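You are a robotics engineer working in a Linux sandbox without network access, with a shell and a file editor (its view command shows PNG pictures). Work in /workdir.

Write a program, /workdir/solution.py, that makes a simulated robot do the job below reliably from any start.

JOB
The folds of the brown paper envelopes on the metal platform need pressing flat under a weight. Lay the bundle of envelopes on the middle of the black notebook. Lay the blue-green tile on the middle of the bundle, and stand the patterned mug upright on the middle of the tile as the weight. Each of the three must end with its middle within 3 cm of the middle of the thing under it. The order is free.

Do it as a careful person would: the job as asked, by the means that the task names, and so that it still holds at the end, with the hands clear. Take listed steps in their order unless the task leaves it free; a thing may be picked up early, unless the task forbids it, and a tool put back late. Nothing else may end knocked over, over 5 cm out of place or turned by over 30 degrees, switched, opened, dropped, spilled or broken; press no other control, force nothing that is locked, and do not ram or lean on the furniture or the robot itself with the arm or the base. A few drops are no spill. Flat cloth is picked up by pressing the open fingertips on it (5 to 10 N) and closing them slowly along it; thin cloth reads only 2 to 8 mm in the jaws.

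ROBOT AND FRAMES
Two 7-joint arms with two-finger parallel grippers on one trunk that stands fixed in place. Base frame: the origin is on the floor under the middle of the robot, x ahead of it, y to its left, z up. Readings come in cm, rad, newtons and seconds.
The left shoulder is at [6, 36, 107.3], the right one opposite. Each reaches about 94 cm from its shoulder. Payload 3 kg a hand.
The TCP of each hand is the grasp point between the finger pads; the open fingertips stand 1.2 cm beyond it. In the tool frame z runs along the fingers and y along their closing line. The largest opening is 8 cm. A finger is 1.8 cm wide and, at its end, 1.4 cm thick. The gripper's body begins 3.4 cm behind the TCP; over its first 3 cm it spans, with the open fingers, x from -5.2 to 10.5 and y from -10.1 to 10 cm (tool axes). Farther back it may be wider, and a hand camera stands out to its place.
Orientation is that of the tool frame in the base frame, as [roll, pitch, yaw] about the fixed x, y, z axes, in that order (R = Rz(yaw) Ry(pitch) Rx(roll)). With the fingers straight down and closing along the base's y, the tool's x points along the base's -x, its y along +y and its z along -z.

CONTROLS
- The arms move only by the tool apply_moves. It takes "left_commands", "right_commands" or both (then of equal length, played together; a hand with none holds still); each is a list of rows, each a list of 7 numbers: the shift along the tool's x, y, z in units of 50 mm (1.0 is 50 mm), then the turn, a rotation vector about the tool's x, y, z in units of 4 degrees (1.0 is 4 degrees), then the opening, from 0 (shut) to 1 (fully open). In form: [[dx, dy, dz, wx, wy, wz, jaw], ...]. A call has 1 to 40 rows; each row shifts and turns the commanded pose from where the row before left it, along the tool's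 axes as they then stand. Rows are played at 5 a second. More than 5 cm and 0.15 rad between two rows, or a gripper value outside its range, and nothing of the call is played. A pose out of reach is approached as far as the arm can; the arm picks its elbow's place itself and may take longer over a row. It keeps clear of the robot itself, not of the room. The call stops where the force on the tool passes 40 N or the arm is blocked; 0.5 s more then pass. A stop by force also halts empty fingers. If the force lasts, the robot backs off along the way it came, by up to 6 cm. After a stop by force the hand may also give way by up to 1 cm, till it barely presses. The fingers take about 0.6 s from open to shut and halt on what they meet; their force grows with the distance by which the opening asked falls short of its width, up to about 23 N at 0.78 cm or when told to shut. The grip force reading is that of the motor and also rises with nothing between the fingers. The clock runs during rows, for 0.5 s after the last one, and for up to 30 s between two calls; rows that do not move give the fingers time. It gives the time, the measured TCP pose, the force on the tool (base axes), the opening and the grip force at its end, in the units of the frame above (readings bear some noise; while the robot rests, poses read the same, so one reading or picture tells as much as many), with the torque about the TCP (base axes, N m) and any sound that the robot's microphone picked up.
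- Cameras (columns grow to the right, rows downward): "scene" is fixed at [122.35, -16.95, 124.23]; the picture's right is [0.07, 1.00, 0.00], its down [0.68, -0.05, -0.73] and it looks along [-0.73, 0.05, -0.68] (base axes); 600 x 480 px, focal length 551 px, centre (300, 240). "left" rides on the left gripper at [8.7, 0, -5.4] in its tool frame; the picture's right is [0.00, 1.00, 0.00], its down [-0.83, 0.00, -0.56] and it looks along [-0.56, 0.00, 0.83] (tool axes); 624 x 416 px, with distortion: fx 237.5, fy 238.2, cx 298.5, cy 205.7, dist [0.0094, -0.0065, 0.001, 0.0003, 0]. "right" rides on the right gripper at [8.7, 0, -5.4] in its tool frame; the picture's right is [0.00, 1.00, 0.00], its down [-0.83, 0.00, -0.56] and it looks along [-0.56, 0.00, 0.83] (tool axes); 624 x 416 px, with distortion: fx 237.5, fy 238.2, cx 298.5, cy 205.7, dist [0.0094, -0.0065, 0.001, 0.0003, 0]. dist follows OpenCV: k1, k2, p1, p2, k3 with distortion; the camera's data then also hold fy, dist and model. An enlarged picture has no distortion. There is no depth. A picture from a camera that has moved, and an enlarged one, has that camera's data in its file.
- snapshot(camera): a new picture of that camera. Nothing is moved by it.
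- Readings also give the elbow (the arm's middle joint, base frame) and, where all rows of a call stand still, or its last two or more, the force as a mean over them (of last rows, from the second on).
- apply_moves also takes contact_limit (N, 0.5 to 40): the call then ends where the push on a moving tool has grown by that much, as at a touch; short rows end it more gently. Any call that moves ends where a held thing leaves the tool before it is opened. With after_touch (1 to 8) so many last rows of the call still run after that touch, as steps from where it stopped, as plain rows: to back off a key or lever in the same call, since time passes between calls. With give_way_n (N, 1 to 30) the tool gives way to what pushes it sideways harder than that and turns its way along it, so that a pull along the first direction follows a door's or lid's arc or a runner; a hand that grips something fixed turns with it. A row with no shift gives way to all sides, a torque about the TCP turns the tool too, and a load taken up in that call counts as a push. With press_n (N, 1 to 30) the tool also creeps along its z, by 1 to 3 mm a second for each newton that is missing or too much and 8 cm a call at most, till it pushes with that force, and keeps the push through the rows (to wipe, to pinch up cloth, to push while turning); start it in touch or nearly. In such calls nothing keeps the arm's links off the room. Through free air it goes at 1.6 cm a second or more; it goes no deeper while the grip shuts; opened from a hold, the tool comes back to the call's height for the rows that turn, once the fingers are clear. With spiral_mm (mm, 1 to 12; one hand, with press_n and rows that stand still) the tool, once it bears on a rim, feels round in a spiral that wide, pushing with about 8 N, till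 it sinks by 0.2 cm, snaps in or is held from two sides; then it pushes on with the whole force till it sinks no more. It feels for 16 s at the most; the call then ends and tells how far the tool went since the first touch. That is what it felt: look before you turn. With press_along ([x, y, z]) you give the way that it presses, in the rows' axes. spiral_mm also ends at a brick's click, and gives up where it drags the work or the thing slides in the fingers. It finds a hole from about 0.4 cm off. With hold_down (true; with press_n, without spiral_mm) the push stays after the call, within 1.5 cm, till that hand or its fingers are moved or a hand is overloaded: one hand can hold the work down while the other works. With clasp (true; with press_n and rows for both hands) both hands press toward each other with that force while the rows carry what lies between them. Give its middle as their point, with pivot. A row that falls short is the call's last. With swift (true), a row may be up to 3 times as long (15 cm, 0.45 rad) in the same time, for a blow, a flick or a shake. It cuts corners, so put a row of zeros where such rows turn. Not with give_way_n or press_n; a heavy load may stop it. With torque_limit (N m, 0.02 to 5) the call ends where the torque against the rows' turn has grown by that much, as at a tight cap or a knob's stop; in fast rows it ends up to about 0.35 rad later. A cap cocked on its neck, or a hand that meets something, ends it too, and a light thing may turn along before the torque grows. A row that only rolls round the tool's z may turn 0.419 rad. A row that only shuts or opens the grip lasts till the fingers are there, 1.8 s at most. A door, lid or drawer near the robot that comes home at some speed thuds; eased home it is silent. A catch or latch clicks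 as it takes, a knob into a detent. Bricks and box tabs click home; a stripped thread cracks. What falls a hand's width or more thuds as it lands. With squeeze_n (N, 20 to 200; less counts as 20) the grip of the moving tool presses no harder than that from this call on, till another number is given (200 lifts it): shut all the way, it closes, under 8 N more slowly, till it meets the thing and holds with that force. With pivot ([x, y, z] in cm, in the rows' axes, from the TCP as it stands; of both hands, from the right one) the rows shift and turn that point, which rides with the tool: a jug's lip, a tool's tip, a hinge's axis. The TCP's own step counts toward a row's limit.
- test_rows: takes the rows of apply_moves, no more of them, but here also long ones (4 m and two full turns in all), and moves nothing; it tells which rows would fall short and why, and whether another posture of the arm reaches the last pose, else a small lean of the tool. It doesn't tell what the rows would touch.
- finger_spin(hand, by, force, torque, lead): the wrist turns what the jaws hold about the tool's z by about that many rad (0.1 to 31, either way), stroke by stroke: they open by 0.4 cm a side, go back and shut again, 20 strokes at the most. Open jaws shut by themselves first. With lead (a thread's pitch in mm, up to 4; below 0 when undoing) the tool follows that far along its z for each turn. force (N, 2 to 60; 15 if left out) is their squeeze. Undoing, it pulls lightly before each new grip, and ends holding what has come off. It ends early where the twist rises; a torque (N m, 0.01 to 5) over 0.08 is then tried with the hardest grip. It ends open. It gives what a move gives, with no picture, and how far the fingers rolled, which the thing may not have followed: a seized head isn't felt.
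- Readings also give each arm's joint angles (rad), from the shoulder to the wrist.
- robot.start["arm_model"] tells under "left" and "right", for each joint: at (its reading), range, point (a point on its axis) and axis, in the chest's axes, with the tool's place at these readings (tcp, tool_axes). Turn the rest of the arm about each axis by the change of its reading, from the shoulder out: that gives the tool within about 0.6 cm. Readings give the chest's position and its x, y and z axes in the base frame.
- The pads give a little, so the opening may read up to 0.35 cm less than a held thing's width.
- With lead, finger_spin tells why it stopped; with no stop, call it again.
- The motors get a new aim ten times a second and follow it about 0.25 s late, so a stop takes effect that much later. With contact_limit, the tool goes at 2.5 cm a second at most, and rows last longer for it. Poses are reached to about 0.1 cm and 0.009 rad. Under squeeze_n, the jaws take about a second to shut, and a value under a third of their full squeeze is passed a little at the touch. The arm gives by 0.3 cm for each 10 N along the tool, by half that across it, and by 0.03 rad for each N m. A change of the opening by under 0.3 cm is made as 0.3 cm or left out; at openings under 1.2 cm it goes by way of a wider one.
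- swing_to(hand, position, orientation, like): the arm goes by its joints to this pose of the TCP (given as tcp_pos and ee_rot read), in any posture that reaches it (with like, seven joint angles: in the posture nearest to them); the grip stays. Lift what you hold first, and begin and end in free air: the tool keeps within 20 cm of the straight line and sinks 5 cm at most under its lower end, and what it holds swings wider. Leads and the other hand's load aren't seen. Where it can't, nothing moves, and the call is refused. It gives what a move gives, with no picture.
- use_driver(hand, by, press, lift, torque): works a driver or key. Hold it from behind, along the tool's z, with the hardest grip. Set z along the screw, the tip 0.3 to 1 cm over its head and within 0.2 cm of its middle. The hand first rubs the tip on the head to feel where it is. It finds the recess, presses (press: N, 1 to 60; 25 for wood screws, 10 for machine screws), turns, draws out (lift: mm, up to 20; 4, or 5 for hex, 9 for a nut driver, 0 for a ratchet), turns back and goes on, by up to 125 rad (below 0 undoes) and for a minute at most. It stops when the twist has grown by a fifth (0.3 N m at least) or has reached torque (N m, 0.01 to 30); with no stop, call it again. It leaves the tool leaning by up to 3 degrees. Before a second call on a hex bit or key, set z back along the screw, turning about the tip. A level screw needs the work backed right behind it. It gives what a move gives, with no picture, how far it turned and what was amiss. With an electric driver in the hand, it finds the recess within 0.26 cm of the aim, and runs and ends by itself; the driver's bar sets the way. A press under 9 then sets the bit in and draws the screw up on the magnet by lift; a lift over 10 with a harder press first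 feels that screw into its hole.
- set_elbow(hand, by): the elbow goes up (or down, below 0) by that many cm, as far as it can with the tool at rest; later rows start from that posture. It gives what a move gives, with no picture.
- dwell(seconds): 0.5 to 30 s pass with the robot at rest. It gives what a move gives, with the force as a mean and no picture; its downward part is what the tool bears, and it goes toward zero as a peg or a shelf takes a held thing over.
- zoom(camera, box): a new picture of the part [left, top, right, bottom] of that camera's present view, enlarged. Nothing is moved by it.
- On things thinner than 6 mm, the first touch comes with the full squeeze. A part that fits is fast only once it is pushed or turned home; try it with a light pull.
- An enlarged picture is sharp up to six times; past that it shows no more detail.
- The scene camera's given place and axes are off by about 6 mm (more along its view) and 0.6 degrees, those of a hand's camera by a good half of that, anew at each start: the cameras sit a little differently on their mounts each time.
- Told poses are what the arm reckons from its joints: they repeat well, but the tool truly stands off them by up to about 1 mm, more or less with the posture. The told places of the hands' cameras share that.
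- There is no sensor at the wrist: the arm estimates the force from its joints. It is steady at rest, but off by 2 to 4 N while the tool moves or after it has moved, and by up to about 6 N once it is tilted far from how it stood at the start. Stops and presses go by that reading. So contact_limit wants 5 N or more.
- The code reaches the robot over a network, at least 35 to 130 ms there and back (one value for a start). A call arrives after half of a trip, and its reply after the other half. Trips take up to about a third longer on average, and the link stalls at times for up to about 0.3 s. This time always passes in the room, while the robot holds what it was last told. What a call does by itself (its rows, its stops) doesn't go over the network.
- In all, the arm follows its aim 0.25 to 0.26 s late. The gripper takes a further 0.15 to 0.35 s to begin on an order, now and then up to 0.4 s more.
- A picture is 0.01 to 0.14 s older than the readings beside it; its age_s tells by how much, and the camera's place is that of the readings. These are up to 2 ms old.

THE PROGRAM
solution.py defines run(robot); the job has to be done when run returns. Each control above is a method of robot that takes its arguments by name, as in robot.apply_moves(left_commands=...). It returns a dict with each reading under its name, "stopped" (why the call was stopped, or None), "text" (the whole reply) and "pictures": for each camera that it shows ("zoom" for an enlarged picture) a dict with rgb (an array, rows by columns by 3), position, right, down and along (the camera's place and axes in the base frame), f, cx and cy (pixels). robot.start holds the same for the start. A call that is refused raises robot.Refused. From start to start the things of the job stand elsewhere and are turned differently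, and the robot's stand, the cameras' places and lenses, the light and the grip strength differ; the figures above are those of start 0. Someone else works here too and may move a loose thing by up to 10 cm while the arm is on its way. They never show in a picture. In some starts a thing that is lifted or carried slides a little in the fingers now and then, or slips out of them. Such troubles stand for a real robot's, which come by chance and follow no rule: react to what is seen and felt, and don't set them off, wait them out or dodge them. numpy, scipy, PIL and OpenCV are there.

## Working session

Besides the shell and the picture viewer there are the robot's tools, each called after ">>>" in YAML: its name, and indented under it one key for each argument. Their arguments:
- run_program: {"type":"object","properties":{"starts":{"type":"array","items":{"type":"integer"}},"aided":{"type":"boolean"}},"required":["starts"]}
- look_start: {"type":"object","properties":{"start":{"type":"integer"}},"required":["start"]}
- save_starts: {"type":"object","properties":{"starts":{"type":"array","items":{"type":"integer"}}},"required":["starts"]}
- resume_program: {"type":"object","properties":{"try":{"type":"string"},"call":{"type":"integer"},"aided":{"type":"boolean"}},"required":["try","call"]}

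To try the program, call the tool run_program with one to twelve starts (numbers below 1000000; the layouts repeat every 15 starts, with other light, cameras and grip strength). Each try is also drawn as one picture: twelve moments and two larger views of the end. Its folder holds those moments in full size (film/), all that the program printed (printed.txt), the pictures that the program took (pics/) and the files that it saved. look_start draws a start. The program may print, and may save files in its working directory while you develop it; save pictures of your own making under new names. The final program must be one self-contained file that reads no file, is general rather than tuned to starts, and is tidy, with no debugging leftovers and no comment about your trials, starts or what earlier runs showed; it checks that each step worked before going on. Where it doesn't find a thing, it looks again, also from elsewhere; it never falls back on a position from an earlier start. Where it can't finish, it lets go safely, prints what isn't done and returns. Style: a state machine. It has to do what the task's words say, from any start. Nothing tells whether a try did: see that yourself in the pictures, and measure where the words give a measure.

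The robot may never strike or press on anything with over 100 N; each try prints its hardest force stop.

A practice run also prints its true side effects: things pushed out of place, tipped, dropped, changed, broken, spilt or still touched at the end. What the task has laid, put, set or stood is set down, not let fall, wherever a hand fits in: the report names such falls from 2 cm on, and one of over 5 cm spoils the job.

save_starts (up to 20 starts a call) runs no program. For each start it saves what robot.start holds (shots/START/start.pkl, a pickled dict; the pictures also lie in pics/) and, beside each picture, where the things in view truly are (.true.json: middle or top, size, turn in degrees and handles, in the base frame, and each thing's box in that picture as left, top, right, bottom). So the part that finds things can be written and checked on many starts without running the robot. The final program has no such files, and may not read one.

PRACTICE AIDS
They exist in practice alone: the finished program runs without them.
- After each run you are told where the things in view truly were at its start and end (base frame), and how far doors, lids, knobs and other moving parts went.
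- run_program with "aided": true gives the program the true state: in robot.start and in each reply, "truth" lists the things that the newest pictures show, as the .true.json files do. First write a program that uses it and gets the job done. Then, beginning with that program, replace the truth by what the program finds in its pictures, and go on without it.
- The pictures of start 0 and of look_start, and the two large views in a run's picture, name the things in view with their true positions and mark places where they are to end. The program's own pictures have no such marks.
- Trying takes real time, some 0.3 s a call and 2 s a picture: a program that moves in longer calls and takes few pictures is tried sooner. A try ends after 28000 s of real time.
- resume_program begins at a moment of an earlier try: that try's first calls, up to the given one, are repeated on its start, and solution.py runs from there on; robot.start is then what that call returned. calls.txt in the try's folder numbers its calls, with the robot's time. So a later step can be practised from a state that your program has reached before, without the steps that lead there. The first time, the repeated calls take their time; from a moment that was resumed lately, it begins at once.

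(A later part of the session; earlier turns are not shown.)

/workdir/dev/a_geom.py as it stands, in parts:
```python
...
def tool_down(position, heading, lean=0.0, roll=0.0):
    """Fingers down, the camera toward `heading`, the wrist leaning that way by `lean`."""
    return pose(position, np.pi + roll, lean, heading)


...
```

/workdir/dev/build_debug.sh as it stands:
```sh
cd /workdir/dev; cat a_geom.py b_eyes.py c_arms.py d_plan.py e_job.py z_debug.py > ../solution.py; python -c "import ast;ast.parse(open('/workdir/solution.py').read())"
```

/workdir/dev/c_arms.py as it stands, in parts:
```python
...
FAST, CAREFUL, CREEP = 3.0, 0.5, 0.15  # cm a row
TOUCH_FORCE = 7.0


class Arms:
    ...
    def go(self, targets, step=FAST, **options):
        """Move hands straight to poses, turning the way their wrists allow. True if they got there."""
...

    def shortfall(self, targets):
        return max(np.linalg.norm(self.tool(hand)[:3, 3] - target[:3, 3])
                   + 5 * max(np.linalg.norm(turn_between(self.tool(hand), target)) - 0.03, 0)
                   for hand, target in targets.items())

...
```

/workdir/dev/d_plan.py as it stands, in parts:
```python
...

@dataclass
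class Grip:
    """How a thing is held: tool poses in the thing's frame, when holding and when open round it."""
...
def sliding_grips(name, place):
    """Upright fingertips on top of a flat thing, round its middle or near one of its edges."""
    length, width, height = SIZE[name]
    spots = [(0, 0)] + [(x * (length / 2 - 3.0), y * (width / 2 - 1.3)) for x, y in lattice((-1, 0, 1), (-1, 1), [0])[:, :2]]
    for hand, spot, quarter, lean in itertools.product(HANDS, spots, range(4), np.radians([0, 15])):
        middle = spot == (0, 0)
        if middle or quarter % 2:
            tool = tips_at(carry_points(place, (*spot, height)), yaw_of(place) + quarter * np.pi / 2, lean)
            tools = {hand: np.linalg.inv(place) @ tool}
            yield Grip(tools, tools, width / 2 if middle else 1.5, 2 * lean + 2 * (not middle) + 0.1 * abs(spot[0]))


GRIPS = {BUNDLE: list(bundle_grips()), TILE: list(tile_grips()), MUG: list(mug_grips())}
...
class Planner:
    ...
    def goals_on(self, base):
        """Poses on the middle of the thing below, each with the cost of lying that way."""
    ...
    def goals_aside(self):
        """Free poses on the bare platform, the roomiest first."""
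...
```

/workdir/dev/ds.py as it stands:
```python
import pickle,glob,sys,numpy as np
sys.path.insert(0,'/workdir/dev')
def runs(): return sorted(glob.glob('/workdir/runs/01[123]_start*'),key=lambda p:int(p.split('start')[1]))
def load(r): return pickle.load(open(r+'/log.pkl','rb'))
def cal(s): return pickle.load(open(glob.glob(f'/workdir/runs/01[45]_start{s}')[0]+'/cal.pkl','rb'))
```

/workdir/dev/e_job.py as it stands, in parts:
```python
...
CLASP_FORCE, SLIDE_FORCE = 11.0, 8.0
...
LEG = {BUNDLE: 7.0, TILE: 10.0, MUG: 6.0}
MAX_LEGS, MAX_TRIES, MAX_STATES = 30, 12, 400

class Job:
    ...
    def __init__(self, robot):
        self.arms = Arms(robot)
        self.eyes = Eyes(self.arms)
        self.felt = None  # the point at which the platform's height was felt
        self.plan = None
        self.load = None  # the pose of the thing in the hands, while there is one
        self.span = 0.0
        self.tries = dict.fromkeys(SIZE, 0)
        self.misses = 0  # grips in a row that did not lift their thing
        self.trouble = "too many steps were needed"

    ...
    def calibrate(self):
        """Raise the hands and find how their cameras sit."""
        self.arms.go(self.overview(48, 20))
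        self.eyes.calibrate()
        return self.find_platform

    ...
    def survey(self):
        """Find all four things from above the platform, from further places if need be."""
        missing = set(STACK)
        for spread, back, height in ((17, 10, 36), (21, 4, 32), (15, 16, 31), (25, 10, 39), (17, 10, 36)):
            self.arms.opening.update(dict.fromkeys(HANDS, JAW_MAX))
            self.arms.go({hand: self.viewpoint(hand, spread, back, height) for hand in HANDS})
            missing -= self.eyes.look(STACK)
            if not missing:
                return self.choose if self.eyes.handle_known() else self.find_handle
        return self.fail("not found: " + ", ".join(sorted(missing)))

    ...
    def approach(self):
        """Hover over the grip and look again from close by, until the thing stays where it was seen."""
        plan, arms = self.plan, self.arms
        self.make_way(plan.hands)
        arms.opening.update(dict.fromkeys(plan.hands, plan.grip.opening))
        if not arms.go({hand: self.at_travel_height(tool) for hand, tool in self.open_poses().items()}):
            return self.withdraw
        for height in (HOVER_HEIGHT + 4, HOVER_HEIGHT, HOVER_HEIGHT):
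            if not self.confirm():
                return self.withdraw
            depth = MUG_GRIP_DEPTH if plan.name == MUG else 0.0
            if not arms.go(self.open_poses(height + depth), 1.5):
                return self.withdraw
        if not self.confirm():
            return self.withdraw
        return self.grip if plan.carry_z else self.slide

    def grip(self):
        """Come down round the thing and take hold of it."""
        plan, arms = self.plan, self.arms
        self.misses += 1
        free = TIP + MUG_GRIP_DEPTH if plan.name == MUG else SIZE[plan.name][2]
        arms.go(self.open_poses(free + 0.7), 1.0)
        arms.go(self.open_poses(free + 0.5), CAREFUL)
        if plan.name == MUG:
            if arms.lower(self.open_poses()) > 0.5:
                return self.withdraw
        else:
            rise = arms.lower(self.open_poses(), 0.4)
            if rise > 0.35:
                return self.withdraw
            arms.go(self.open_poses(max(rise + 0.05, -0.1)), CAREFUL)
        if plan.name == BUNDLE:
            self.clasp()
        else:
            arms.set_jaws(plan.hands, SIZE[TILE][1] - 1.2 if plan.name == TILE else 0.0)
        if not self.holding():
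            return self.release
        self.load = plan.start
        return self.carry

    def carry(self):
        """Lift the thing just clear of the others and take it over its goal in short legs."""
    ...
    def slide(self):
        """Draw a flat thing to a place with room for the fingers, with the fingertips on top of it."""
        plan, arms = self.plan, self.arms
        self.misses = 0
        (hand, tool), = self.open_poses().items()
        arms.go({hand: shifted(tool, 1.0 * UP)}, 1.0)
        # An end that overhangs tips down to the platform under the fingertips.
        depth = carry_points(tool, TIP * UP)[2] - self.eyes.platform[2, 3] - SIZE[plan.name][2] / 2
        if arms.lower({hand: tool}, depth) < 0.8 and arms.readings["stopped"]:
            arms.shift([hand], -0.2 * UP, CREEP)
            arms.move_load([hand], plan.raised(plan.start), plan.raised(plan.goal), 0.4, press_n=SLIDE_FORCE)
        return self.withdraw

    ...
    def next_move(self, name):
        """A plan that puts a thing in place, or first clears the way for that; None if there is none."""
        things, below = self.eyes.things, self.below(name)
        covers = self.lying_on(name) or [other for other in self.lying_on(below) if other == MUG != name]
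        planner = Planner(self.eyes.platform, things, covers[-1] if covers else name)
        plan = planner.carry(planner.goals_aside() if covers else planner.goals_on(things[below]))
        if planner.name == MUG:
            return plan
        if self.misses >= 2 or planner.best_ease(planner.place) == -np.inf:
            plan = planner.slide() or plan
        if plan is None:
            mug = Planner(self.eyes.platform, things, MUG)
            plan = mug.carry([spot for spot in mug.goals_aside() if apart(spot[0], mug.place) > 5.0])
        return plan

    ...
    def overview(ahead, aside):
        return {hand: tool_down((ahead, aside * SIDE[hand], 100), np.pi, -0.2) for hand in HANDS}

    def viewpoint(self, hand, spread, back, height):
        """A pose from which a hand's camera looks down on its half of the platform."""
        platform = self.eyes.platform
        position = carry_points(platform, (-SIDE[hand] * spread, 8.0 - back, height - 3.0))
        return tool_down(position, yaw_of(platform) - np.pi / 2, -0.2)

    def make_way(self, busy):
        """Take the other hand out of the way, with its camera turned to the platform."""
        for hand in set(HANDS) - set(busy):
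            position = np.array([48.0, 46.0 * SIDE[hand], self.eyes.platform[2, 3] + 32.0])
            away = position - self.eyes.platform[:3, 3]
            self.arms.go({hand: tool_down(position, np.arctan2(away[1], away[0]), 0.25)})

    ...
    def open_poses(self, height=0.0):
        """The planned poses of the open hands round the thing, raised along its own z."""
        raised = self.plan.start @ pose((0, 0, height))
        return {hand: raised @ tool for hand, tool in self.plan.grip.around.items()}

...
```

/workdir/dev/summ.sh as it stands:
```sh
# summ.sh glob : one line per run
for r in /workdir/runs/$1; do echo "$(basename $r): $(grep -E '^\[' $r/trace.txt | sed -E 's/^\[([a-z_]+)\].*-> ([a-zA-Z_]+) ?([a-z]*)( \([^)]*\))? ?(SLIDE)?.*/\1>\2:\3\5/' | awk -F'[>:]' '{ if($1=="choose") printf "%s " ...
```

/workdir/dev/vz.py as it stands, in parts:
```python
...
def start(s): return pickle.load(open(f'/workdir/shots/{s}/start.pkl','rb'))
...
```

```bash
cd /workdir/dev; sh summ.sh '019*'; grep -n -A200 -m1 INJECT /workdir/runs/019_start9/trace.txt | cut -c1-220 | head -150
```

```text
019_start0: H feel_platform <bundleSLIDE> <bundle> <tile> <tile> <tileSLIDE> <tile> <tile> <mug> finish  z=56.80
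019_start13: H feel_platform <bundle> <tile> <tileSLIDE> <tile> <tile> <tile> <mug> H finish  z=56.81
019_start4: H feel_platform <bundle> <tile> <tile> <tile> <tile> <tile> <tileSLIDE> <tile> <tileSLIDE> <tile> <tile> <tile> <tile> <mug> finish  z=56.74
019_start6: H feel_platform <bundle> <tile> <tile> <tile> <tile> G! <tile> <tileSLIDE> <tile> <mug> finish  z=56.79
019_start7: H feel_platform <bundle> <tile> <tileSLIDE> <tile> <tile> <tile> <tile> <mug> finish  z=56.83
019_start9: H feel_platform <bundle> <tile> <tileSLIDE> <tile> <tile> <tile> <tile> A! <tile> A! <tile> A! <tile> A! <tile> A! <tile> A! <tile> A! give_up  z=56.76
45:INJECT 9.334342673481252 (53.2 1.0 59.5 y44 t0)
46-[choose] t=87 cpu=0.5 -> approach tile ('right',) carry goal(53.2 1.0 59.5 y44 t0) score 7.7 (70.5 -23.1 58.1 y-135 t0)
47-    look12 t(70.4 -23.0 56.8 y45 t0) m= rim 0.79@50 0.37@19
48-    look13 t(70.4 -23.0 56.8 y45 t0) m= rim 0.80@50 0.15@9
49-    look14 t(70.3 -23.0 56.8 y45 t0) m= rim 0.80@50 0.00@74
50-    look15 t(70.3 -23.0 56.8 y45 t0) m= rim 0.79@50 0.00@74
51-[approach] t=100 cpu=1.2 -> grip
52-      r [70.28, -23.05, 59.59] F[-1.2, 1.9, 1.4] w8.00   
53-      r [70.4, -22.98, 59.32] F[-1.1, 0.3, -0.2] w8.00   
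54-      r [70.46, -22.99, 58.04] F[-0.1, 0.4, 2.8] w8.00  stopped in row 11 (right hand): TOUCH 
55-      r [70.26, -23.07, 58.04] F[-0.5, 1.5, 2.5] w8.00   
56-      r [70.25, -23.07, 58.04] F[-3.0, 1.0, 3.0] w7.47   
57-[grip] t=108 cpu=0.0 -> carry
58-      r [70.26, -23.08, 61.69] F[0.1, -0.4, -2.0] w7.47   
59-    look16 b= m= rim 0.80@50 0.00@74
60-      r [64.52, -15.05, 61.7] F[0.4, -1.5, -0.6] w7.47   
61-    look17 b= m= rim 0.80@50 0.00@3
62-      r [58.84, -7.08, 61.66] F[0.8, -2.2, -2.3] w7.47   
63-    look18 b= m= rim 0.81@50 0.00@4
64-      r [53.12, 0.89, 61.7] F[0.6, -0.4, -2.1] w7.47   
65-[carry] t=119 cpu=0.8 -> set_down
66-[set_down] t=119 cpu=0.0 -> release
67-[release] t=121 cpu=0.0 -> withdraw
68-[withdraw] t=125 cpu=0.0 -> survey
69-    look19 n(44.7 4.5 56.8 y75 t0) b(43.8 5.3 58.1 y52 t0) t(53.8 1.2 57.7 y60 t10) m= rim 0.87@31 0.34@33 handle 3.8/0.9
70-[survey] t=129 cpu=0.5 -> choose
71-[choose] t=129 cpu=0.7 -> approach tile ('right',) SLIDE goal(59.9 -2.3 57.7 y60 t10) score 0.0 (53.9 1.2 59.7 y-30 t0)
72-    look20 t(53.6 1.1 57.8 y61 t10) m= rim 0.81@50 0.40@34
73-    look21 t(53.6 1.1 57.8 y61 t10) m= rim 0.81@50 0.27@6
74-    look22 t(53.7 1.1 57.7 y61 t10) m= rim 0.82@50 0.05@4
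75-    look23 t(53.7 1.1 57.7 y61 t10) m= rim 0.82@50 0.03@4
76-[approach] t=145 cpu=1.3 -> slide
77-      r [53.88, 1.06, 60.69] F[0.1, -0.7, 1.4] w3.78   
78-      r [53.9, 1.04, 59.9] F[-0.8, -0.4, 0.7] w3.78  stopped in row 10 (right hand): TOUCH 
79-      r [53.91, 1.02, 59.74] F[-0.4, -0.2, 6.4] w3.80   
80-      r [56.07, -0.07, 59.71] F[1.8, -0.5, 1.1] w3.80  stopped in row 8 (right hand): the force on the tool passed its limit at 40 N (the readings are from after the 
81-[slide] t=152 cpu=0.0 -> withdraw
82-[withdraw] t=156 cpu=0.0 -> survey
83-    look24 n(44.9 4.3 56.8 y75 t0) b(43.9 5.2 58.1 y52 t0) t(56.3 0.4 57.5 y66 t8) m= rim 0.85@31 0.33@40 handle 3.8/0.9
84-[survey] t=161 cpu=0.7 -> choose
85-INJECT 7.542203180973772 (50.7 2.0 59.5 y52 t0)
86-[choose] t=161 cpu=1.0 -> approach tile ('right',) carry goal(50.7 2.0 59.5 y52 t0) score 7.0 (56.5 0.3 58.8 y-114 t8)
87-    look25 t(55.5 0.4 57.5 y69 t9) m= rim 0.83@50 0.39@18
88-    look26 t(55.6 0.4 57.5 y68 t9) m= rim 0.80@50 0.19@7
89-    look27 t(55.6 0.3 57.5 y68 t9) m= rim 0.81@50 0.00@52
90-    look28 t(55.6 0.3 57.5 y68 t9) m= rim 0.81@50 0.00@52
91-[approach] t=175 cpu=1.4 -> grip
92-      r [56.07, 0.24, 60.33] F[0.4, -0.1, 0.7] w7.97   
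93-      r [55.94, 0.33, 60.08] F[1.1, -1.0, 1.0] w7.97   
94-      r [55.92, 0.3, 58.88] F[-0.2, 0.4, 0.8] w7.97  stopped in row 12 (right hand): TOUCH 
95-      r [55.86, 0.31, 58.87] F[-0.4, 1.6, -0.1] w7.97   
96-      r [55.85, 0.31, 58.87] F[-1.0, -0.3, -0.8] w7.47   
97-[grip] t=182 cpu=0.0 -> carry
98-      r [55.63, 0.29, 61.29] F[-0.8, 0.8, 1.1] w6.27  stopped in row 5 (right hand): the held thing left the tool 
99-[carry] t=184 cpu=0.0 -> set_down
100-[set_down] t=184 cpu=0.0 -> release
101-[release] t=186 cpu=0.0 -> withdraw
102-[withdraw] t=190 cpu=0.0 -> survey
103-    look29 n(45.0 4.3 56.8 y76 t0) b(43.9 5.2 58.1 y52 t0) t(55.7 0.3 57.5 y69 t9) m= rim 0.88@31 0.34@39 handle 3.8/1.1
104-[survey] t=194 cpu=0.6 -> choose
105-INJECT 10.909057496958711 (53.5 0.1 59.5 y52 t0)
106-[choose] t=194 cpu=0.8 -> approach tile ('right',) carry goal(53.5 0.1 59.5 y52 t0) score 6.6 (55.2 -1.7 58.8 y-111 t9)
107-    look30 t(55.3 0.5 57.5 y69 t10) m= rim 0.83@50 0.66@38
108-    look31 t(55.4 0.4 57.5 y69 t9) m= rim 0.82@50 0.13@12
109-    look32 t(55.4 0.4 57.5 y69 t9) m= rim 0.82@50 0.00@53
110-    look33 t(55.4 0.4 57.5 y69 t9) m= rim 0.83@50 0.00@53
111-[approach] t=208 cpu=1.3 -> grip
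112-      r [55.18, -1.59, 60.36] F[0.8, 0.6, 0.3] w7.97   
113-      r [55.18, -1.6, 60.17] F[0.4, 1.1, 1.2] w7.97   
114-      r [54.95, -1.59, 58.94] F[-1.6, 1.0, 3.3] w7.97  stopped in row 11 (right hand): TOUCH 
115-      r [54.93, -1.59, 58.93] F[-0.7, 0.2, 1.5] w7.97   
116-      r [54.94, -1.6, 58.95] F[-0.2, 0.3, 0.6] w7.47   
117-[grip] t=216 cpu=0.0 -> carry
118-      r [54.75, -1.57, 61.82] F[-1.3, -1.4, -2.2] w7.47   
119-      r [52.26, -1.53, 61.76] F[0.4, 0.2, -0.8] w7.47   
120-[carry] t=219 cpu=0.0 -> set_down
121-[set_down] t=219 cpu=0.0 -> release
122-[release] t=221 cpu=0.0 -> withdraw
123-[withdraw] t=225 cpu=0.0 -> survey
124-    look34 n(44.8 4.3 56.8 y75 t0) b(43.9 5.2 58.1 y52 t0) t(53.6 0.1 57.7 y59 t10) m= rim 0.86@31 0.35@33 handle 3.8/1.0
125-[survey] t=230 cpu=0.6 -> choose
126-INJECT 12.83124562060274 (53.9 -2.8 59.5 y52 t0)
127-[choose] t=230 cpu=0.2 -> approach tile ('right',) carry goal(53.9 -2.8 59.5 y52 t0) score 3.4 (51.9 -3.3 59.5 y-124 t20)
128-    look35 t(53.4 0.4 57.8 y59 t10) m= rim 0.80@50 0.37@35
129-    look36 t(53.3 0.3 57.8 y60 t10) m= rim 0.80@50 0.15@37
130-    look37 t(53.3 0.2 57.8 y60 t10) m= rim 0.81@50 0.12@47
131-    look38 t(53.3 0.2 57.8 y60 t10) m= rim 0.80@50 0.08@44
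132-[approach] t=243 cpu=1.3 -> grip
133-      r [51.92, -3.34, 61.08] F[-2.1, -1.3, 0.8] w8.00   
134-      r [51.86, -3.24, 60.74] F[0.2, -0.8, 1.4] w8.00   
135-      r [51.66, -3.27, 59.15] F[-1.6, 0.3, 1.5] w7.97   
136-      r [51.58, -3.14, 59.32] F[0.4, -0.6, 0.6] w8.00   
137-      r [51.59, -3.18, 59.35] F[0.3, -0.9, 2.2] w7.47   
138-[grip] t=251 cpu=0.0 -> carry
139-      r [51.29, -3.1, 61.7] F[-2.1, 1.0, -2.0] w7.47   
140-      r [51.5, -5.81, 61.69] F[0.3, -0.3, -0.6] w7.47   
141-[carry] t=254 cpu=0.0 -> set_down
142-[set_down] t=254 cpu=0.0 -> release
143-[release] t=256 cpu=0.0 -> withdraw
144-[withdraw] t=260 cpu=0.0 -> survey
145-      l [45.53, 34.66, 88.97] F[0.4, 1.4, -1.2] w7.97 | r [53.19, -9.36, 80.21] F[-1.7, -0.8, 1.8] w8.00 sq 0.6 span 45.53  NOTE ['right hand out of reach, approached as far as the arm can: row 7 (row 7: joint 5, 6 a
146-      SHORT 28.05939040460741 {'left': ('(40.8 13.7 89.8 y-150 t11)', '(45.5 34.7 89.0 y135 t6)', [0.026, -0.11, 0.009, 2.786, 0.166, 0.396, -0.909]), 'right': ('(57.8 -15.7 89.8 y-150 t11)', '(53.2 -9.4 80.2 y-135 t
147-    look39 n(44.6 4.3 56.8 y77 t0) b(43.7 5.3 58.1 y52 t0) t(53.9 -2.6 57.7 y51 t8) m(30.1 16.1 56.8 y125 t0) rim 0.73@37 0.43@26 handle 5.8/0.6
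148-[survey] t=262 cpu=0.6 -> choose
149-[choose] t=262 cpu=1.2 -> approach tile ('right',) carry goal(43.7 5.3 59.5 y52 t0) score 7.5 (54.1 -2.7 59.0 y-129 t8)
150-      r [53.15, -9.26, 80.01] F[-0.5, -0.6, 0.6] w8.00   NOTE ['right hand out of reach, approached as far as the arm can: row 1 (row 1: joint 5, 6 at its end (1 is at the shoulder); short by 1.8 cm and 0.07 rad)']
151-      SHORT 9.242674110458028 {'right': ('(54.1 -2.7 75.8 y-129 t8)', '(53.1 -9.3 80.0 y-135 t10)', [0.291, 0.763, 0.297, 1.674, 2.862, -0.569, -3.206])}
152-[approach] t=266 cpu=0.0 -> withdraw
153-[withdraw] t=266 cpu=0.0 -> survey
154-      l [47.67, 44.4, 88.8] F[0.1, -0.6, 0.0] w7.97 | r [53.07, -9.38, 80.1] F[-0.1, 0.4, 1.6] w8.00 sq -0.6 span 54.75  NOTE ['right hand out of reach, approached as far as the arm can: row 1 (row 1: joint 5, 6 at i
155-      SHORT 41.150166634114555 {'left': ('(40.8 13.7 89.8 y-150 t11)', '(47.7 44.4 88.8 y99 t13)', [-0.019, -0.002, -0.218, 2.618, 0.421, 0.581, -2.011]), 'right': ('(57.8 -15.7 89.8 y-150 t11)', '(53.1 -9.4 80.1 y-1
156-    look40 n(44.7 4.3 56.8 y76 t0) b(43.8 5.4 58.1 y52 t0) t(53.9 -2.6 57.7 y51 t8) m(29.6 15.8 56.8 y125 t0){OFF -0.7 -0.8 -0.1 y-2 t0} rim 0.78@48 0.40@26 handle 9.4/1.6
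157-[survey] t=267 cpu=0.5 -> choose
158-[choose] t=267 cpu=1.1 -> approach tile ('right',) carry goal(43.8 5.4 59.5 y52 t0) score 7.5 (54.1 -2.6 59.0 y-129 t8)
159-      r [53.03, -9.26, 79.94] F[1.1, 0.3, 1.0] w8.00   NOTE ['right hand out of reach, approached as far as the arm can: row 1 (row 1: joint 5, 6 at its end (1 is at the shoulder); short by 1.8 cm and 0.07 rad)']
160-      SHORT 9.22735985056564 {'right': ('(54.1 -2.6 75.8 y-129 t8)', '(53.0 -9.3 79.9 y-135 t10)', [0.291, 0.761, 0.297, 1.679, 2.859, -0.565, -3.203])}
161-[approach] t=271 cpu=0.0 -> withdraw
162-[withdraw] t=271 cpu=0.0 -> survey
163-      l [47.65, 44.39, 88.76] F[-0.1, -1.0, -0.6] w7.97 | r [52.99, -9.37, 80.06] F[0.5, 0.4, 0.6] w8.00 sq -0.8 span 54.72  NOTE ['right hand out of reach, approached as far as the arm can: row 1 (row 1: joint 5, 6 
164-      SHORT 41.066288106235774 {'left': ('(40.8 13.7 89.8 y-150 t11)', '(47.6 44.4 88.8 y100 t13)', [-0.019, -0.002, -0.218, 2.621, 0.426, 0.578, -1.998]), 'right': ('(57.8 -15.7 89.8 y-150 t11)', '(53.0 -9.4 80.1 y-
165-    look41 n(44.8 4.3 56.8 y76 t0) b(43.8 5.3 58.1 y52 t0) t(54.0 -2.6 57.7 y51 t8) m(29.8 15.9 56.8 y125 t0){OFF -0.5 -0.7 -0.1 y-2 t0} rim 0.79@48 0.42@39 handle 9.5/1.7
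166-[survey] t=271 cpu=0.5 -> choose
167-[choose] t=271 cpu=1.1 -> approach tile ('right',) carry goal(43.8 5.3 59.5 y52 t0) score 7.6 (54.2 -2.7 59.0 y-129 t8)
168-      r [53.02, -9.18, 79.87] F[0.9, -0.4, -0.2] w8.00   NOTE ['right hand out of reach, approached as far as the arm can: row 1 (row 1: joint 5, 6 at its end (1 is at the shoulder); short by 1.8 cm and 0.07 rad)']
169-      SHORT 9.100656659067536 {'right': ('(54.2 -2.7 75.8 y-129 t8)', '(53.0 -9.2 79.9 y-135 t10)', [0.293, 0.763, 0.298, 1.679, 2.855, -0.565, -3.197])}
170-[approach] t=275 cpu=0.0 -> withdraw
171-[withdraw] t=275 cpu=0.0 -> survey
172-      l [47.65, 44.4, 88.82] F[0.5, -1.1, -1.0] w7.97 | r [52.99, -9.44, 79.94] F[-0.3, -0.1, 0.1] w8.00 sq -0.6 span 54.83  NOTE ['right hand out of reach, approached as far as the arm can: row 1 (row 1: joint 5, 6 
173-      SHORT 41.09571565689672 {'left': ('(40.8 13.7 89.8 y-150 t11)', '(47.6 44.4 88.8 y100 t13)', [-0.019, -0.003, -0.218, 2.618, 0.414, 0.585, -1.995]), 'right': ('(57.8 -15.7 89.8 y-150 t11)', '(53.0 -9.4 79.9 y-1
174-    look42 n(44.7 4.3 56.8 y77 t0) b(43.8 5.4 58.1 y52 t0) t(54.0 -2.6 57.7 y51 t8) m(29.6 15.8 56.8 y125 t0){OFF -0.7 -0.8 -0.1 y-2 t0} rim 0.79@48 0.41@39 handle 9.2/1.6
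175-[survey] t=276 cpu=0.5 -> choose
176-[choose] t=276 cpu=1.1 -> approach tile ('right',) carry goal(43.8 5.4 59.5 y52 t0) score 7.5 (54.1 -2.7 59.0 y-129 t8)
177-      r [52.95, -9.2, 79.85] F[-1.9, -0.3, 1.4] w8.00   NOTE ['right hand out of reach, approached as far as the arm can: row 1 (row 1: joint 5, 6 at its end (1 is at the shoulder); short by 1.8 cm and 0.07 rad)']
178-      SHORT 9.101715962248456 {'right': ('(54.1 -2.7 75.8 y-129 t8)', '(53.0 -9.2 79.8 y-136 t10)', [0.298, 0.764, 0.295, 1.677, 2.852, -0.569, -3.185])}
179-[approach] t=279 cpu=0.0 -> withdraw
180-[withdraw] t=279 cpu=0.0 -> survey
181-      l [47.68, 44.4, 88.78] F[0.2, -0.2, -1.4] w7.97 | r [52.98, -9.39, 79.92] F[-1.6, -0.5, 0.0] w8.00 sq -0.1 span 54.77  NOTE ['right hand out of reach, approached as far as the arm can: row 1 (row 1: joint 5, 6 
182-      SHORT 41.12725014608316 {'left': ('(40.8 13.7 89.8 y-150 t11)', '(47.7 44.4 88.8 y99 t13)', [-0.019, -0.002, -0.216, 2.62, 0.422, 0.576, -2.005]), 'right': ('(57.8 -15.7 89.8 y-150 t11)', '(53.0 -9.4 79.9 y-136
183-    look43 n(44.6 4.3 56.8 y77 t0) b(43.8 5.4 58.1 y52 t0) t(54.0 -2.6 57.7 y51 t8) m={OFF -0.7 -0.8 -0.1 y-2 t0} rim 0.80@48 0.42@25 handle 9.5/1.4
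184-[survey] t=280 cpu=0.5 -> choose
185-[choose] t=280 cpu=1.0 -> approach tile ('right',) carry goal(43.8 5.4 59.5 y52 t0) score 7.6 (54.2 -2.7 59.0 y-129 t8)
186-      r [52.9, -9.21, 79.76] F[-0.2, -2.1, -0.3] w8.00   NOTE ['right hand out of reach, approached as far as the arm can: row 1 (row 1: joint 5, 6 at its end (1 is at the shoulder); short by 1.8 cm and 0.07 rad)']
187-      SHORT 9.072555036867996 {'right': ('(54.2 -2.7 75.8 y-129 t8)', '(52.9 -9.2 79.8 y-136 t10)', [0.297, 0.764, 0.297, 1.679, 2.848, -0.565, -3.182])}
188-[approach] t=283 cpu=0.0 -> withdraw
189-[withdraw] t=283 cpu=0.0 -> survey
190-      l [47.58, 44.35, 88.77] F[1.0, -0.4, -1.0] w7.97 | r [52.92, -9.39, 79.84] F[-1.6, -0.2, 0.6] w8.00 sq -0.4 span 54.74  NOTE ['right hand out of reach, approached as far as the arm can: row 1 (row 1: joint 5, 6
191-      SHORT 41.00752930474004 {'left': ('(40.8 13.7 89.8 y-150 t11)', '(47.6 44.4 88.8 y100 t13)', [-0.019, -0.005, -0.216, 2.623, 0.428, 0.579, -2.0]), 'right': ('(57.8 -15.7 89.8 y-150 t11)', '(52.9 -9.4 79.8 y-136
192-    look44 n(44.9 4.3 56.8 y76 t0) b(43.8 5.3 58.1 y52 t0) t(54.0 -2.7 57.7 y51 t8) m(29.8 15.9 56.8 y125 t0){OFF -0.5 -0.7 -0.1 y-2 t0} rim 0.80@48 0.40@25 handle 9.4/1.7
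193-[survey] t=284 cpu=0.5 -> choose
194-[choose] t=284 cpu=1.0 -> approach tile ('right',) carry goal(43.8 5.3 59.5 y52 t0) score 7.5 (54.2 -2.7 59.0 y-129 t8)
```

```bash
cd /workdir/dev; for s in 13 4 6 7 0; do echo == $s; grep -E "SLIDE|passed its|left the tool|INJECT|\[slide|OFF|SHORT" /workdir/runs/019_start$s/trace.txt | cut -c1-200; grep -B5 '^\[slide' /workdir/runs/019_start$s/trace.txt | grep '^      ' | cut -c1-150; done
python - <<'E'
import ds,numpy as np,glob,pickle
np.set_printoptions(precision=2,suppress=True,linewidth=200)
L=ds.load('/workdir/runs/019_start9')
for i in range(30,41): print(i,L[i]['state'],L[i]['readings']['right_joint angles'])
st=pickle.load(open(glob.glob('/workdir/shots/*/start.pkl')[0],'rb'))
for j in st['arm_model']['right']['joints'] if 'joints' in st['arm_model']['right'] else [st['arm_model']['right']]: print(j)
E
```

```text
== 13
    look1 m(26.1 21.2 56.5 y125 t0){OFF -0.9 -0.4 -0.4 y-2 t0} rim 0.69@27 0.52@87 handle 4.2/0.6
    look2 m={OFF -0.9 -0.4 -0.4 y-2 t0} rim 0.80@48 0.33@19
INJECT 10.13623373907927 (51.9 9.1 59.5 y40 t0)
[choose] t=141 cpu=0.8 -> approach tile ('left',) SLIDE goal(52.1 1.9 57.7 y37 t11) score 0.0 (52.2 8.8 59.7 y127 t0)
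      l [52.3, 7.3, 59.59] F[-0.2, 0.1, 1.4] w3.78  stopped in row 6 (left hand): the force on the tool passed its limit at 40 N (the readings are from after the  
[slide] t=161 cpu=0.0 -> withdraw
    look28 n(45.6 16.1 56.8 y28 t0){OFF 0.1 -0.8 -0.0 y-2 t0} b(45.3 16.6 58.1 y39 t0) t(52.8 8.0 57.6 y32 t10) m= rim 0.87@30 0.41@35 handle 4.1/0.6
INJECT 9.910475658250332 (54.6 13.3 59.5 y39 t0)
INJECT 5.693962787753703 (50.3 15.3 59.5 y39 t0)
    look35 t(54.9 12.7 58.1 y38 t0){OFF -0.4 0.0 0.1 y1 t-14} m= rim 0.50@41 0.49@86
    look41 n(45.3 16.4 56.8 y30 t0) b(45.0 17.3 58.1 y38 t0) t(50.3 15.2 59.5 y40 t0) m(27.9 22.5 56.8 y125 t0){OFF 0.9 0.9 -0.0 y-2 t0} rim 0.67@26 0.39@35 handle 2.8/0.4
    look42 t(50.0 15.3 59.5 y40 t0) m?{OFF 0.9 0.9 -0.0 y-2 t0} rim 0.40@14 0.44@78
    look43 t(50.1 15.3 59.5 y40 t0) m?{OFF 0.9 0.9 -0.0 y-2 t0} rim 0.11@6 0.44@50
    look44 t(50.1 15.3 59.5 y40 t0) m?{OFF 0.9 0.9 -0.0 y-2 t0} rim 0.00@46 0.48@57
    look45 t(50.1 15.2 59.5 y40 t0) m?{OFF 0.9 0.9 -0.0 y-2 t0} rim 0.00@46 0.50@64
    look46 b= m?{OFF 0.9 0.9 -0.0 y-2 t0} rim 0.00@46 0.45@57
    look57 m(45.2 16.1 60.3 y130 t0){OFF -0.7 -0.4 -0.0 y-1 t0} rim 0.77@27 0.51@60 handle 3.6/0.8
      l [52.1, 8.92, 60.72] F[0.2, 0.0, 1.2] w3.78   
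      l [52.23, 8.9, 59.8] F[1.0, -0.1, 1.1] w3.78  stopped in row 9 (left hand): TOUCH 
      l [52.18, 8.89, 59.72] F[-1.9, 2.6, 12.8] w3.78   
      l [52.3, 7.3, 59.59] F[-0.2, 0.1, 1.4] w3.78  stopped in row 6 (left hand): the force on the tool passed its limit at 40 N (the readings are fro
== 4
INJECT 10.424371990076171 (52.0 -2.3 59.4 y24 t0)
      r [60.37, -13.78, 61.74] F[0.0, 1.6, 0.5] w6.27  stopped in row 6 (right hand): the held thing left the tool 
INJECT 12.105959340880105 (49.2 -6.8 59.4 y24 t0)
      r [61.82, -15.72, 61.19] F[0.1, -0.3, 0.6] w6.27  stopped in row 7 (right hand): the held thing left the tool 
INJECT 11.54997114670661 (55.2 4.5 59.4 y24 t0)
      r [59.54, -8.81, 61.75] F[-1.0, 0.0, -0.1] w6.27  stopped in row 1 (right hand): the held thing left the tool 
INJECT 12.965692172437317 (51.0 -6.8 59.4 y24 t0)
      r [59.55, -8.88, 61.05] F[0.7, 2.7, -1.2] w6.27  stopped in row 7 (right hand): the held thing left the tool 
INJECT 7.642436165361826 (50.6 0.7 59.4 y24 t0)
      r [59.6, -8.97, 59.93] F[-0.1, 3.1, 0.2] w6.27  stopped in row 4 (right hand): the held thing left the tool 
[choose] t=269 cpu=4.3 -> approach tile ('right',) SLIDE goal(57.7 -10.1 56.7 y32 t0) score 0.0 (59.4 -9.1 58.7 y-148 t0)
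[slide] t=293 cpu=0.0 -> withdraw
INJECT 9.152269674884984 (49.7 -3.0 59.4 y24 t0)
    look52 n(43.5 3.6 56.7 y-45 t0) b(43.5 4.4 58.0 y24 t0) t(49.6 -3.1 58.0 y24 t0){OFF -0.1 0.1 -0.8 y1 t-11} m= rim 0.87@29 0.36@39 handle 3.2/1.1
[choose] t=342 cpu=0.5 -> approach tile ('right',) SLIDE goal(54.6 -11.8 58.0 y24 t0) score 0.0 (54.7 -3.6 60.0 y-66 t0)
    look53 t(49.7 -3.2 58.0 y24 t0){OFF 0.0 0.0 -0.8 y1 t-11} m= rim 0.88@46 0.50@23
    look54 t(49.9 -3.2 58.0 y23 t0){OFF 0.2 0.0 -0.8 y0 t-11} m= rim 0.88@46 0.30@6
    look55 t(49.9 -3.2 58.0 y23 t0){OFF 0.2 -0.0 -0.8 y0 t-11} m= rim 0.88@46 0.07@6
    look56 t(49.9 -3.2 58.0 y23 t0){OFF 0.2 -0.0 -0.8 y0 t-11} m= rim 0.88@46 0.01@3
[slide] t=368 cpu=0.0 -> withdraw
INJECT 13.630952503677351 (51.6 -7.1 59.4 y24 t0)
INJECT 5.777639975651228 (44.7 -1.8 59.4 y24 t0)
      r [51.66, -7.26, 61.67] F[0.5, 2.3, -0.4] w6.30  stopped in row 6 (right hand): the held thing left the tool 
INJECT 7.577632417152022 (49.0 -1.8 59.4 y24 t0)
    look74 n(43.7 3.4 56.7 y-44 t0){OFF -0.4 -0.6 -0.1 y-0 t0} b(43.6 4.2 58.0 y24 t0) t(49.0 -2.2 58.9 y21 t14) m= rim 0.86@29 0.38@32 handle 3.1/1.2
      r [59.56, -9.12, 59.71] F[0.7, 0.8, 0.9] w3.73   
      r [59.62, -9.18, 58.86] F[-0.2, 1.9, 2.6] w3.73  stopped in row 9 (right hand): TOUCH 
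      r [59.6, -9.16, 58.85] F[0.1, 0.8, 6.1] w3.73   
      r [57.84, -10.06, 58.86] F[3.7, 2.1, 4.7] w3.73   
      r [54.98, -3.65, 61.02] F[1.2, 1.9, 1.5] w1.49   
      r [54.99, -3.66, 60.1] F[1.3, 1.9, 2.5] w1.49  stopped in row 10 (right hand): TOUCH 
      r [55.0, -3.65, 60.1] F[0.2, 1.0, 6.6] w1.52   
      r [59.84, -12.0, 58.85] F[-0.3, 5.0, 6.5] w1.49   
== 6
    look0 n(49.5 2.6 57.0 y-47 t0) b(62.7 -9.3 57.0 y45 t0) t(75.4 -24.0 57.0 y45 t0) m(35.7 16.4 57.0 y-60 t0){OFF 1.9 -3.2 0.1 y173 t0} rim 0.88@31 0.42@31 handle 1.4/1.4
INJECT 11.3985409247167 (57.4 -5.5 59.5 y42 t0)
      r [75.32, -24.35, 60.78] F[2.1, 0.4, 3.1] w6.28  stopped in row 6 (right hand): the held thing left the tool 
INJECT 6.214095437551329 (54.1 -1.3 59.5 y42 t0)
INJECT 5.698415114445461 (53.3 -1.0 59.5 y42 t0)
INJECT 6.006375059905338 (52.1 -2.3 59.5 y42 t0)
    look33 t(53.2 -1.0 59.5 y42 t23){OFF -0.2 -0.1 0.0 y1 t23} m= rim 0.86@47 0.00@40
    look34 t(53.3 -0.9 59.5 y44 t23){OFF -0.1 -0.0 0.0 y3 t23} m= rim 0.86@47 0.10@45
INJECT 10.14102684779714 (54.7 -5.5 59.5 y42 t0)
    look40 b={OFF -0.5 0.6 -0.0 y-0 t0} m= rim 0.86@47 0.00@40
[choose] t=274 cpu=0.5 -> approach tile ('right',) SLIDE goal(63.5 -10.8 58.1 y42 t0) score 0.0 (56.5 -7.6 60.1 y-48 t0)
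[slide] t=301 cpu=0.0 -> withdraw
      r [56.77, -7.9, 61.05] F[0.3, 1.1, 0.5] w1.48   
      r [56.88, -7.97, 59.61] F[1.2, 1.7, 3.0] w1.48  stopped in row 13 (right hand): TOUCH 
      r [56.84, -7.98, 59.61] F[1.2, -0.4, 6.7] w1.48   
      r [65.28, -12.56, 58.8] F[-0.6, 1.0, 8.1] w1.52   
== 7
INJECT 9.046598977226813 (54.7 4.0 59.5 y42 t0)
[choose] t=130 cpu=0.4 -> approach tile ('right',) SLIDE goal(60.3 -5.3 58.1 y42 t0) score 0.0 (60.3 4.5 60.1 y-48 t0)
[slide] t=157 cpu=0.0 -> withdraw
INJECT 6.074756093116939 (51.6 4.7 59.5 y42 t0)
INJECT 13.689965847303158 (57.2 -0.1 59.5 y43 t0)
      r [49.78, 6.1, 61.92] F[0.3, 0.9, 1.2] w6.29  stopped in row 4 (right hand): the held thing left the tool 
      r [60.46, 4.45, 61.08] F[0.7, 0.5, 1.2] w1.54   
      r [60.53, 4.41, 59.72] F[1.4, 0.5, 1.8] w1.54  stopped in row 13 (right hand): TOUCH 
      r [60.54, 4.42, 59.71] F[0.1, 0.0, 5.4] w1.54   
      r [65.34, -4.04, 58.87] F[-0.8, 2.4, 10.0] w1.54   
== 0
[choose] t=49 cpu=0.2 -> approach bundle ('right',) SLIDE goal(64.2 -12.1 56.8 y45 t0) score 0.0 (64.2 -8.6 59.4 y-135 t0)
[slide] t=70 cpu=0.0 -> withdraw
INJECT 5.820816152923309 (58.9 5.0 59.5 y33 t0)
    look26 n(53.8 8.3 56.8 y-44 t0) b(53.8 8.6 58.1 y34 t0) t(59.2 4.8 59.3 y33 t20){OFF 0.2 -0.3 -0.2 y-0 t20} m= rim 0.88@31 0.39@32 handle 4.1/0.4
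INJECT 12.501459308603856 (65.2 3.5 59.5 y34 t0)
[choose] t=213 cpu=0.5 -> approach tile ('right',) SLIDE goal(64.9 -6.5 57.9 y35 t12) score 0.0 (66.4 1.4 59.4 y-55 t0)
[slide] t=240 cpu=0.0 -> withdraw
INJECT 7.424506557932897 (57.0 1.4 59.5 y33 t0)
      r [64.76, -8.28, 60.42] F[1.5, -0.1, -0.7] w5.66   
      r [64.82, -8.25, 59.49] F[0.6, 0.2, 0.7] w5.66  stopped in row 10 (right hand): TOUCH 
      r [64.82, -8.26, 59.47] F[0.9, 0.9, 3.8] w5.66   
      r [64.47, -11.86, 59.46] F[0.4, 4.4, 6.9] w5.66   
      r [66.53, 1.45, 60.39] F[1.4, -1.5, 0.8] w1.56   
      r [66.62, 1.44, 59.64] F[1.0, -1.2, -0.4] w1.56  stopped in row 9 (right hand): TOUCH 
      r [66.62, 1.45, 59.64] F[1.3, -2.1, 2.6] w1.56   
      r [66.38, -8.49, 58.86] F[0.7, 3.8, 5.5] w1.52   
30 approach [0.808, 0.723, -0.22, 1.888, 0.422, 0.689, -0.92]
31 approach [0.737, 0.958, -0.15, 1.738, 0.449, 0.607, -0.951]
32 approach [0.738, 1.056, -0.138, 1.684, 0.478, 0.565, -0.967]
33 approach [0.73, 1.052, -0.131, 1.689, 0.48, 0.555, -0.984]
34 survey [1.011, 0.445, -0.665, 2.023, 0.295, 0.984, -0.347]
35 approach [0.665, 0.607, -0.007, 2.15, 1.038, 0.295, -1.333]
36 approach [0.578, 0.86, 0.077, 1.972, 1.154, 0.229, -1.496]
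37 approach [0.555, 0.965, 0.112, 1.904, 1.21, 0.194, -1.58]
38 approach [0.559, 0.969, 0.112, 1.901, 1.208, 0.194, -1.576]
39 survey [0.29, 0.759, 0.295, 1.676, 2.868, -0.572, -3.213]
40 survey [0.288, 0.757, 0.298, 1.681, 2.862, -0.569, -3.208]
{'at': [0.18762, 0.34959, 0.01222, 2.49634, -0.01361, 0.29636, 0.21101], 'range': [[-2.86234, 2.86234], [-1.72788, 1.72788], [-2.86234, 2.86234], [0.10472, 3.03687], [-2.86234, 2.86234], [-0.57596, 3.12414], [-3.64774, 2.07694]], 'point': [[6.0, -36.0, 0.0], [6.0, -36.0, 0.0], [16.64, -33.98, 29.69], [24.23, -32.44, 26.86], [42.9, -28.52, -7.47], [42.9, -28.52, -7.47], [51.5, -26.67, -18.18]], 'axis': [[0.0, 0.0, 1.0], [-0.1865, 0.9825, 0.0], [0.3366, 0.0639, 0.9395], [-0.1977, 0.9802, 0.0042], [0.2847, 0.0615, -0.9566], [-0.2105, 0.9776, 0.0002], [-0.0008, 0.0001, -1.0]], 'slides': [False, False, False, False, False, False, False], 'tcp': [51.49, -26.67, -28.18], 'tool_axes': [[-1.0, -0.001, 0.0008], [-0.001, 1.0, 0.0001], [-0.0008, 0.0001, -1.0]]}
```

```bash
cd /workdir/dev; python - <<'E'
s=open('c_arms.py').read()
s=s.replace('''    def shortfall(self, targets):''','''    def travel(self, targets):
        """Go to poses high in free air. An arm whose wrist has wound up swings there in its first posture."""
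        arrived = self.go(targets)
        wound = [hand for hand in targets if abs(self.readings[hand + "_joint angles"][4]) > WOUND_WRIST]
        if not wound or self.readings["stopped"]:
            return arrived
        for hand in wound:
            self.readings = self.robot.swing_to(
                hand=hand, position=targets[hand][:3, 3].tolist(), like=POSTURE,
                orientation=Rotation.from_matrix(targets[hand][:3, :3]).as_euler("xyz").tolist())
        return self.go(targets)

    def shortfall(self, targets):''').replace("in its first posture","in its usual posture")
s=s.replace('''TOUCH_FORCE = 7.0
''','''TOUCH_FORCE = 7.0
POSTURE, WOUND_WRIST = [0.0, 0.3, 0.0, 2.3, 0.0, 0.6, 0.0], 1.8
''')
open('c_arms.py','w').write(s)

s=open('d_plan.py').read()
s=s.replace('''@dataclass
class Grip:''','''@dataclass(eq=False)
class Grip:''')
s=s.replace('''        if middle or quarter % 2:
''','''        if place[2, 2] > 0.999 if middle else quarter % 2:
''')
open('d_plan.py','w').write(s)

s=open('e_job.py').read()
s=s.replace("self.arms.go(self.overview(","self.arms.travel(self.overview(")
s=s.replace("self.arms.go({hand: self.viewpoint(","self.arms.travel({hand: self.viewpoint(")
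s=s.replace("self.arms.go({hand: tool_down(position, np.arctan2","self.arms.travel({hand: tool_down(position, np.arctan2")
s=s.replace("        self.misses = 0  # grips in a row that did not lift their thing\n","        self.failed = []  # the grips that failed since a thing was last moved\n")
s=s.replace("        self.misses = 0\n        (hand, tool)","        self.failed = []\n        (hand, tool)")
s=s.replace("            self.misses = 0\n","            self.failed = []\n")
s=s.replace("        self.misses += 1\n","        self.failed.append(plan.grip)\n")
s=s.replace('''        plan = planner.carry(planner.goals_aside() if covers else planner.goals_on(things[below]))
''','''        goals = list(planner.goals_aside() if covers else planner.goals_on(things[below]))
        plan = planner.carry(goals, [grip for grip in GRIPS[planner.name] if grip not in self.failed]) or planner.carry(goals)
''')
s=s.replace("self.misses >= 2","len(self.failed) >= 3")
s=s.replace('''self.open_poses().items()}):
            return self.withdraw
''','''self.open_poses().items()}):
            self.failed.append(plan.grip)
            return self.withdraw
''')
s=s.replace('''depth), 1.5):
                return self.withdraw
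''','''depth), 1.5):
                self.failed.append(plan.grip)
                return self.withdraw
''')
s=s.replace("MAX_LEGS, MAX_TRIES, MAX_STATES = 30, 12, 400","MAX_LEGS, MAX_TRIES, MAX_STATES = 30, 20, 600")
s=s.replace("0.4, press_n=SLIDE_FORCE)","0.4,\n                           press_n=SLIDE_FORCE, contact_limit=2 * SLIDE_FORCE)")
open('e_job.py','w').write(s)
E
sh build_debug.sh; grep -n "" /workdir/runs/019_start9/calls.txt | sed -n '185,205p' | cut -c1-160; python - <<'E'
import sys; sys.path.insert(0,'/workdir/dev')
import ds,numpy as np,glob
for r in sorted(glob.glob('/workdir/runs/01[5-9]*')):
    try: L=ds.load(r)
    except Exception as e: continue
    print(r[-12:],[ (round(max(abs(e['readings'][h+'_joint angles'][4]) for e in L),1), round(max([abs(e['readings'][h+'_joint angles'][4]) for e in L if e['state']=='survey']),1)) for h in('left','right')])
E
```

```text
185:185 239.9 s snapshot
186:186 240.0 s snapshot
187:187 241.5 s apply_moves
188:188 241.6 s snapshot
189:189 241.6 s snapshot
190:190 242.7 s apply_moves
191:191 242.8 s snapshot
192:192 242.8 s snapshot
193:193 244.1 s apply_moves
194:194 244.9 s apply_moves
195:195 247.8 s apply_moves
196:196 248.6 s apply_moves
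197:197 250.6 s apply_moves
198:198 252.7 s apply_moves
199:199 254.1 s apply_moves
200:200 256.1 s apply_moves
201:201 257.2 s apply_moves
202:202 258.6 s apply_moves
203:203 260.0 s apply_moves
204:204 261.9 s apply_moves
205:205 262.0 s snapshot
s/016_start0 [(1.0, 0.2), (0.8, 0.4)]
s/016_start1 [(0.8, 0.3), (0.8, 0.3)]
/017_start17 [(0.9, 0.2), (0.7, 0.3)]
/017_start18 [(1.0, 0.3), (0.5, 0.3)]
/017_start19 [(1.1, 0.3), (0.6, 0.3)]
/017_start20 [(0.9, 0.3), (0.7, 0.3)]
/017_start21 [(0.6, 0.3), (0.5, 0.1)]
/017_start22 [(0.6, 0.3), (0.4, 0.1)]
/017_start23 [(0.9, 0.3), (0.7, 0.3)]
/017_start24 [(1.0, 0.3), (0.5, 0.2)]
/018_start11 [(0.9, 0.3), (0.4, 0.2)]
/018_start12 [(0.8, 0.4), (1.4, 0.5)]
s/018_start2 [(0.9, 0.2), (1.2, 0.4)]
s/018_start3 [(1.0, 0.3), (0.8, 0.3)]
s/018_start5 [(0.9, 0.3), (1.1, 0.5)]
s/018_start8 [(1.0, 0.3), (1.5, 0.5)]
s/019_start0 [(0.9, 0.2), (0.8, 0.4)]
/019_start13 [(0.9, 0.4), (0.6, 0.4)]
s/019_start4 [(0.7, 0.3), (0.5, 0.2)]
s/019_start6 [(0.8, 0.3), (0.5, 0.1)]
s/019_start7 [(0.5, 0.3), (0.4, 0.1)]
s/019_start9 [(0.8, 0.4), (2.9, 2.9)]
```

>>> resume_program:
  try: "019_start9"
  call: 204
  aided: true

```text
start 9: the program ran to its end; ended at 402 s after 111 calls; force stops 1, the hardest at 40 N; side effects: none; picture: runs/020_start9/film.png
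truly, at the start (base frame, cm): bundle of envelopes middle [60.5, -8.2, 57.5], turned 45.0 degrees; notebook middle [44.9, 4.4, 57.5], turned 165.0 degrees; glazed tile middle [70.4, -23.1, 57.2], turned 45.0 degrees; patterned mug middle [29.2, 18.2, 62.1], turned 127.0 degrees
truly, at the end (base frame, cm): bundle of envelopes middle [44.0, 5.1, 58.8], turned 51.0 degrees; notebook middle [45.3, 4.1, 57.5], turned 166.0 degrees; glazed tile middle [43.8, 5.1, 59.9], turned 52.0 degrees; patterned mug middle [43.2, 6.1, 65.6], turned 132.0 degrees
Done; offsets in cm: bundle 1.1, tile 0.2, mug 1.1
```

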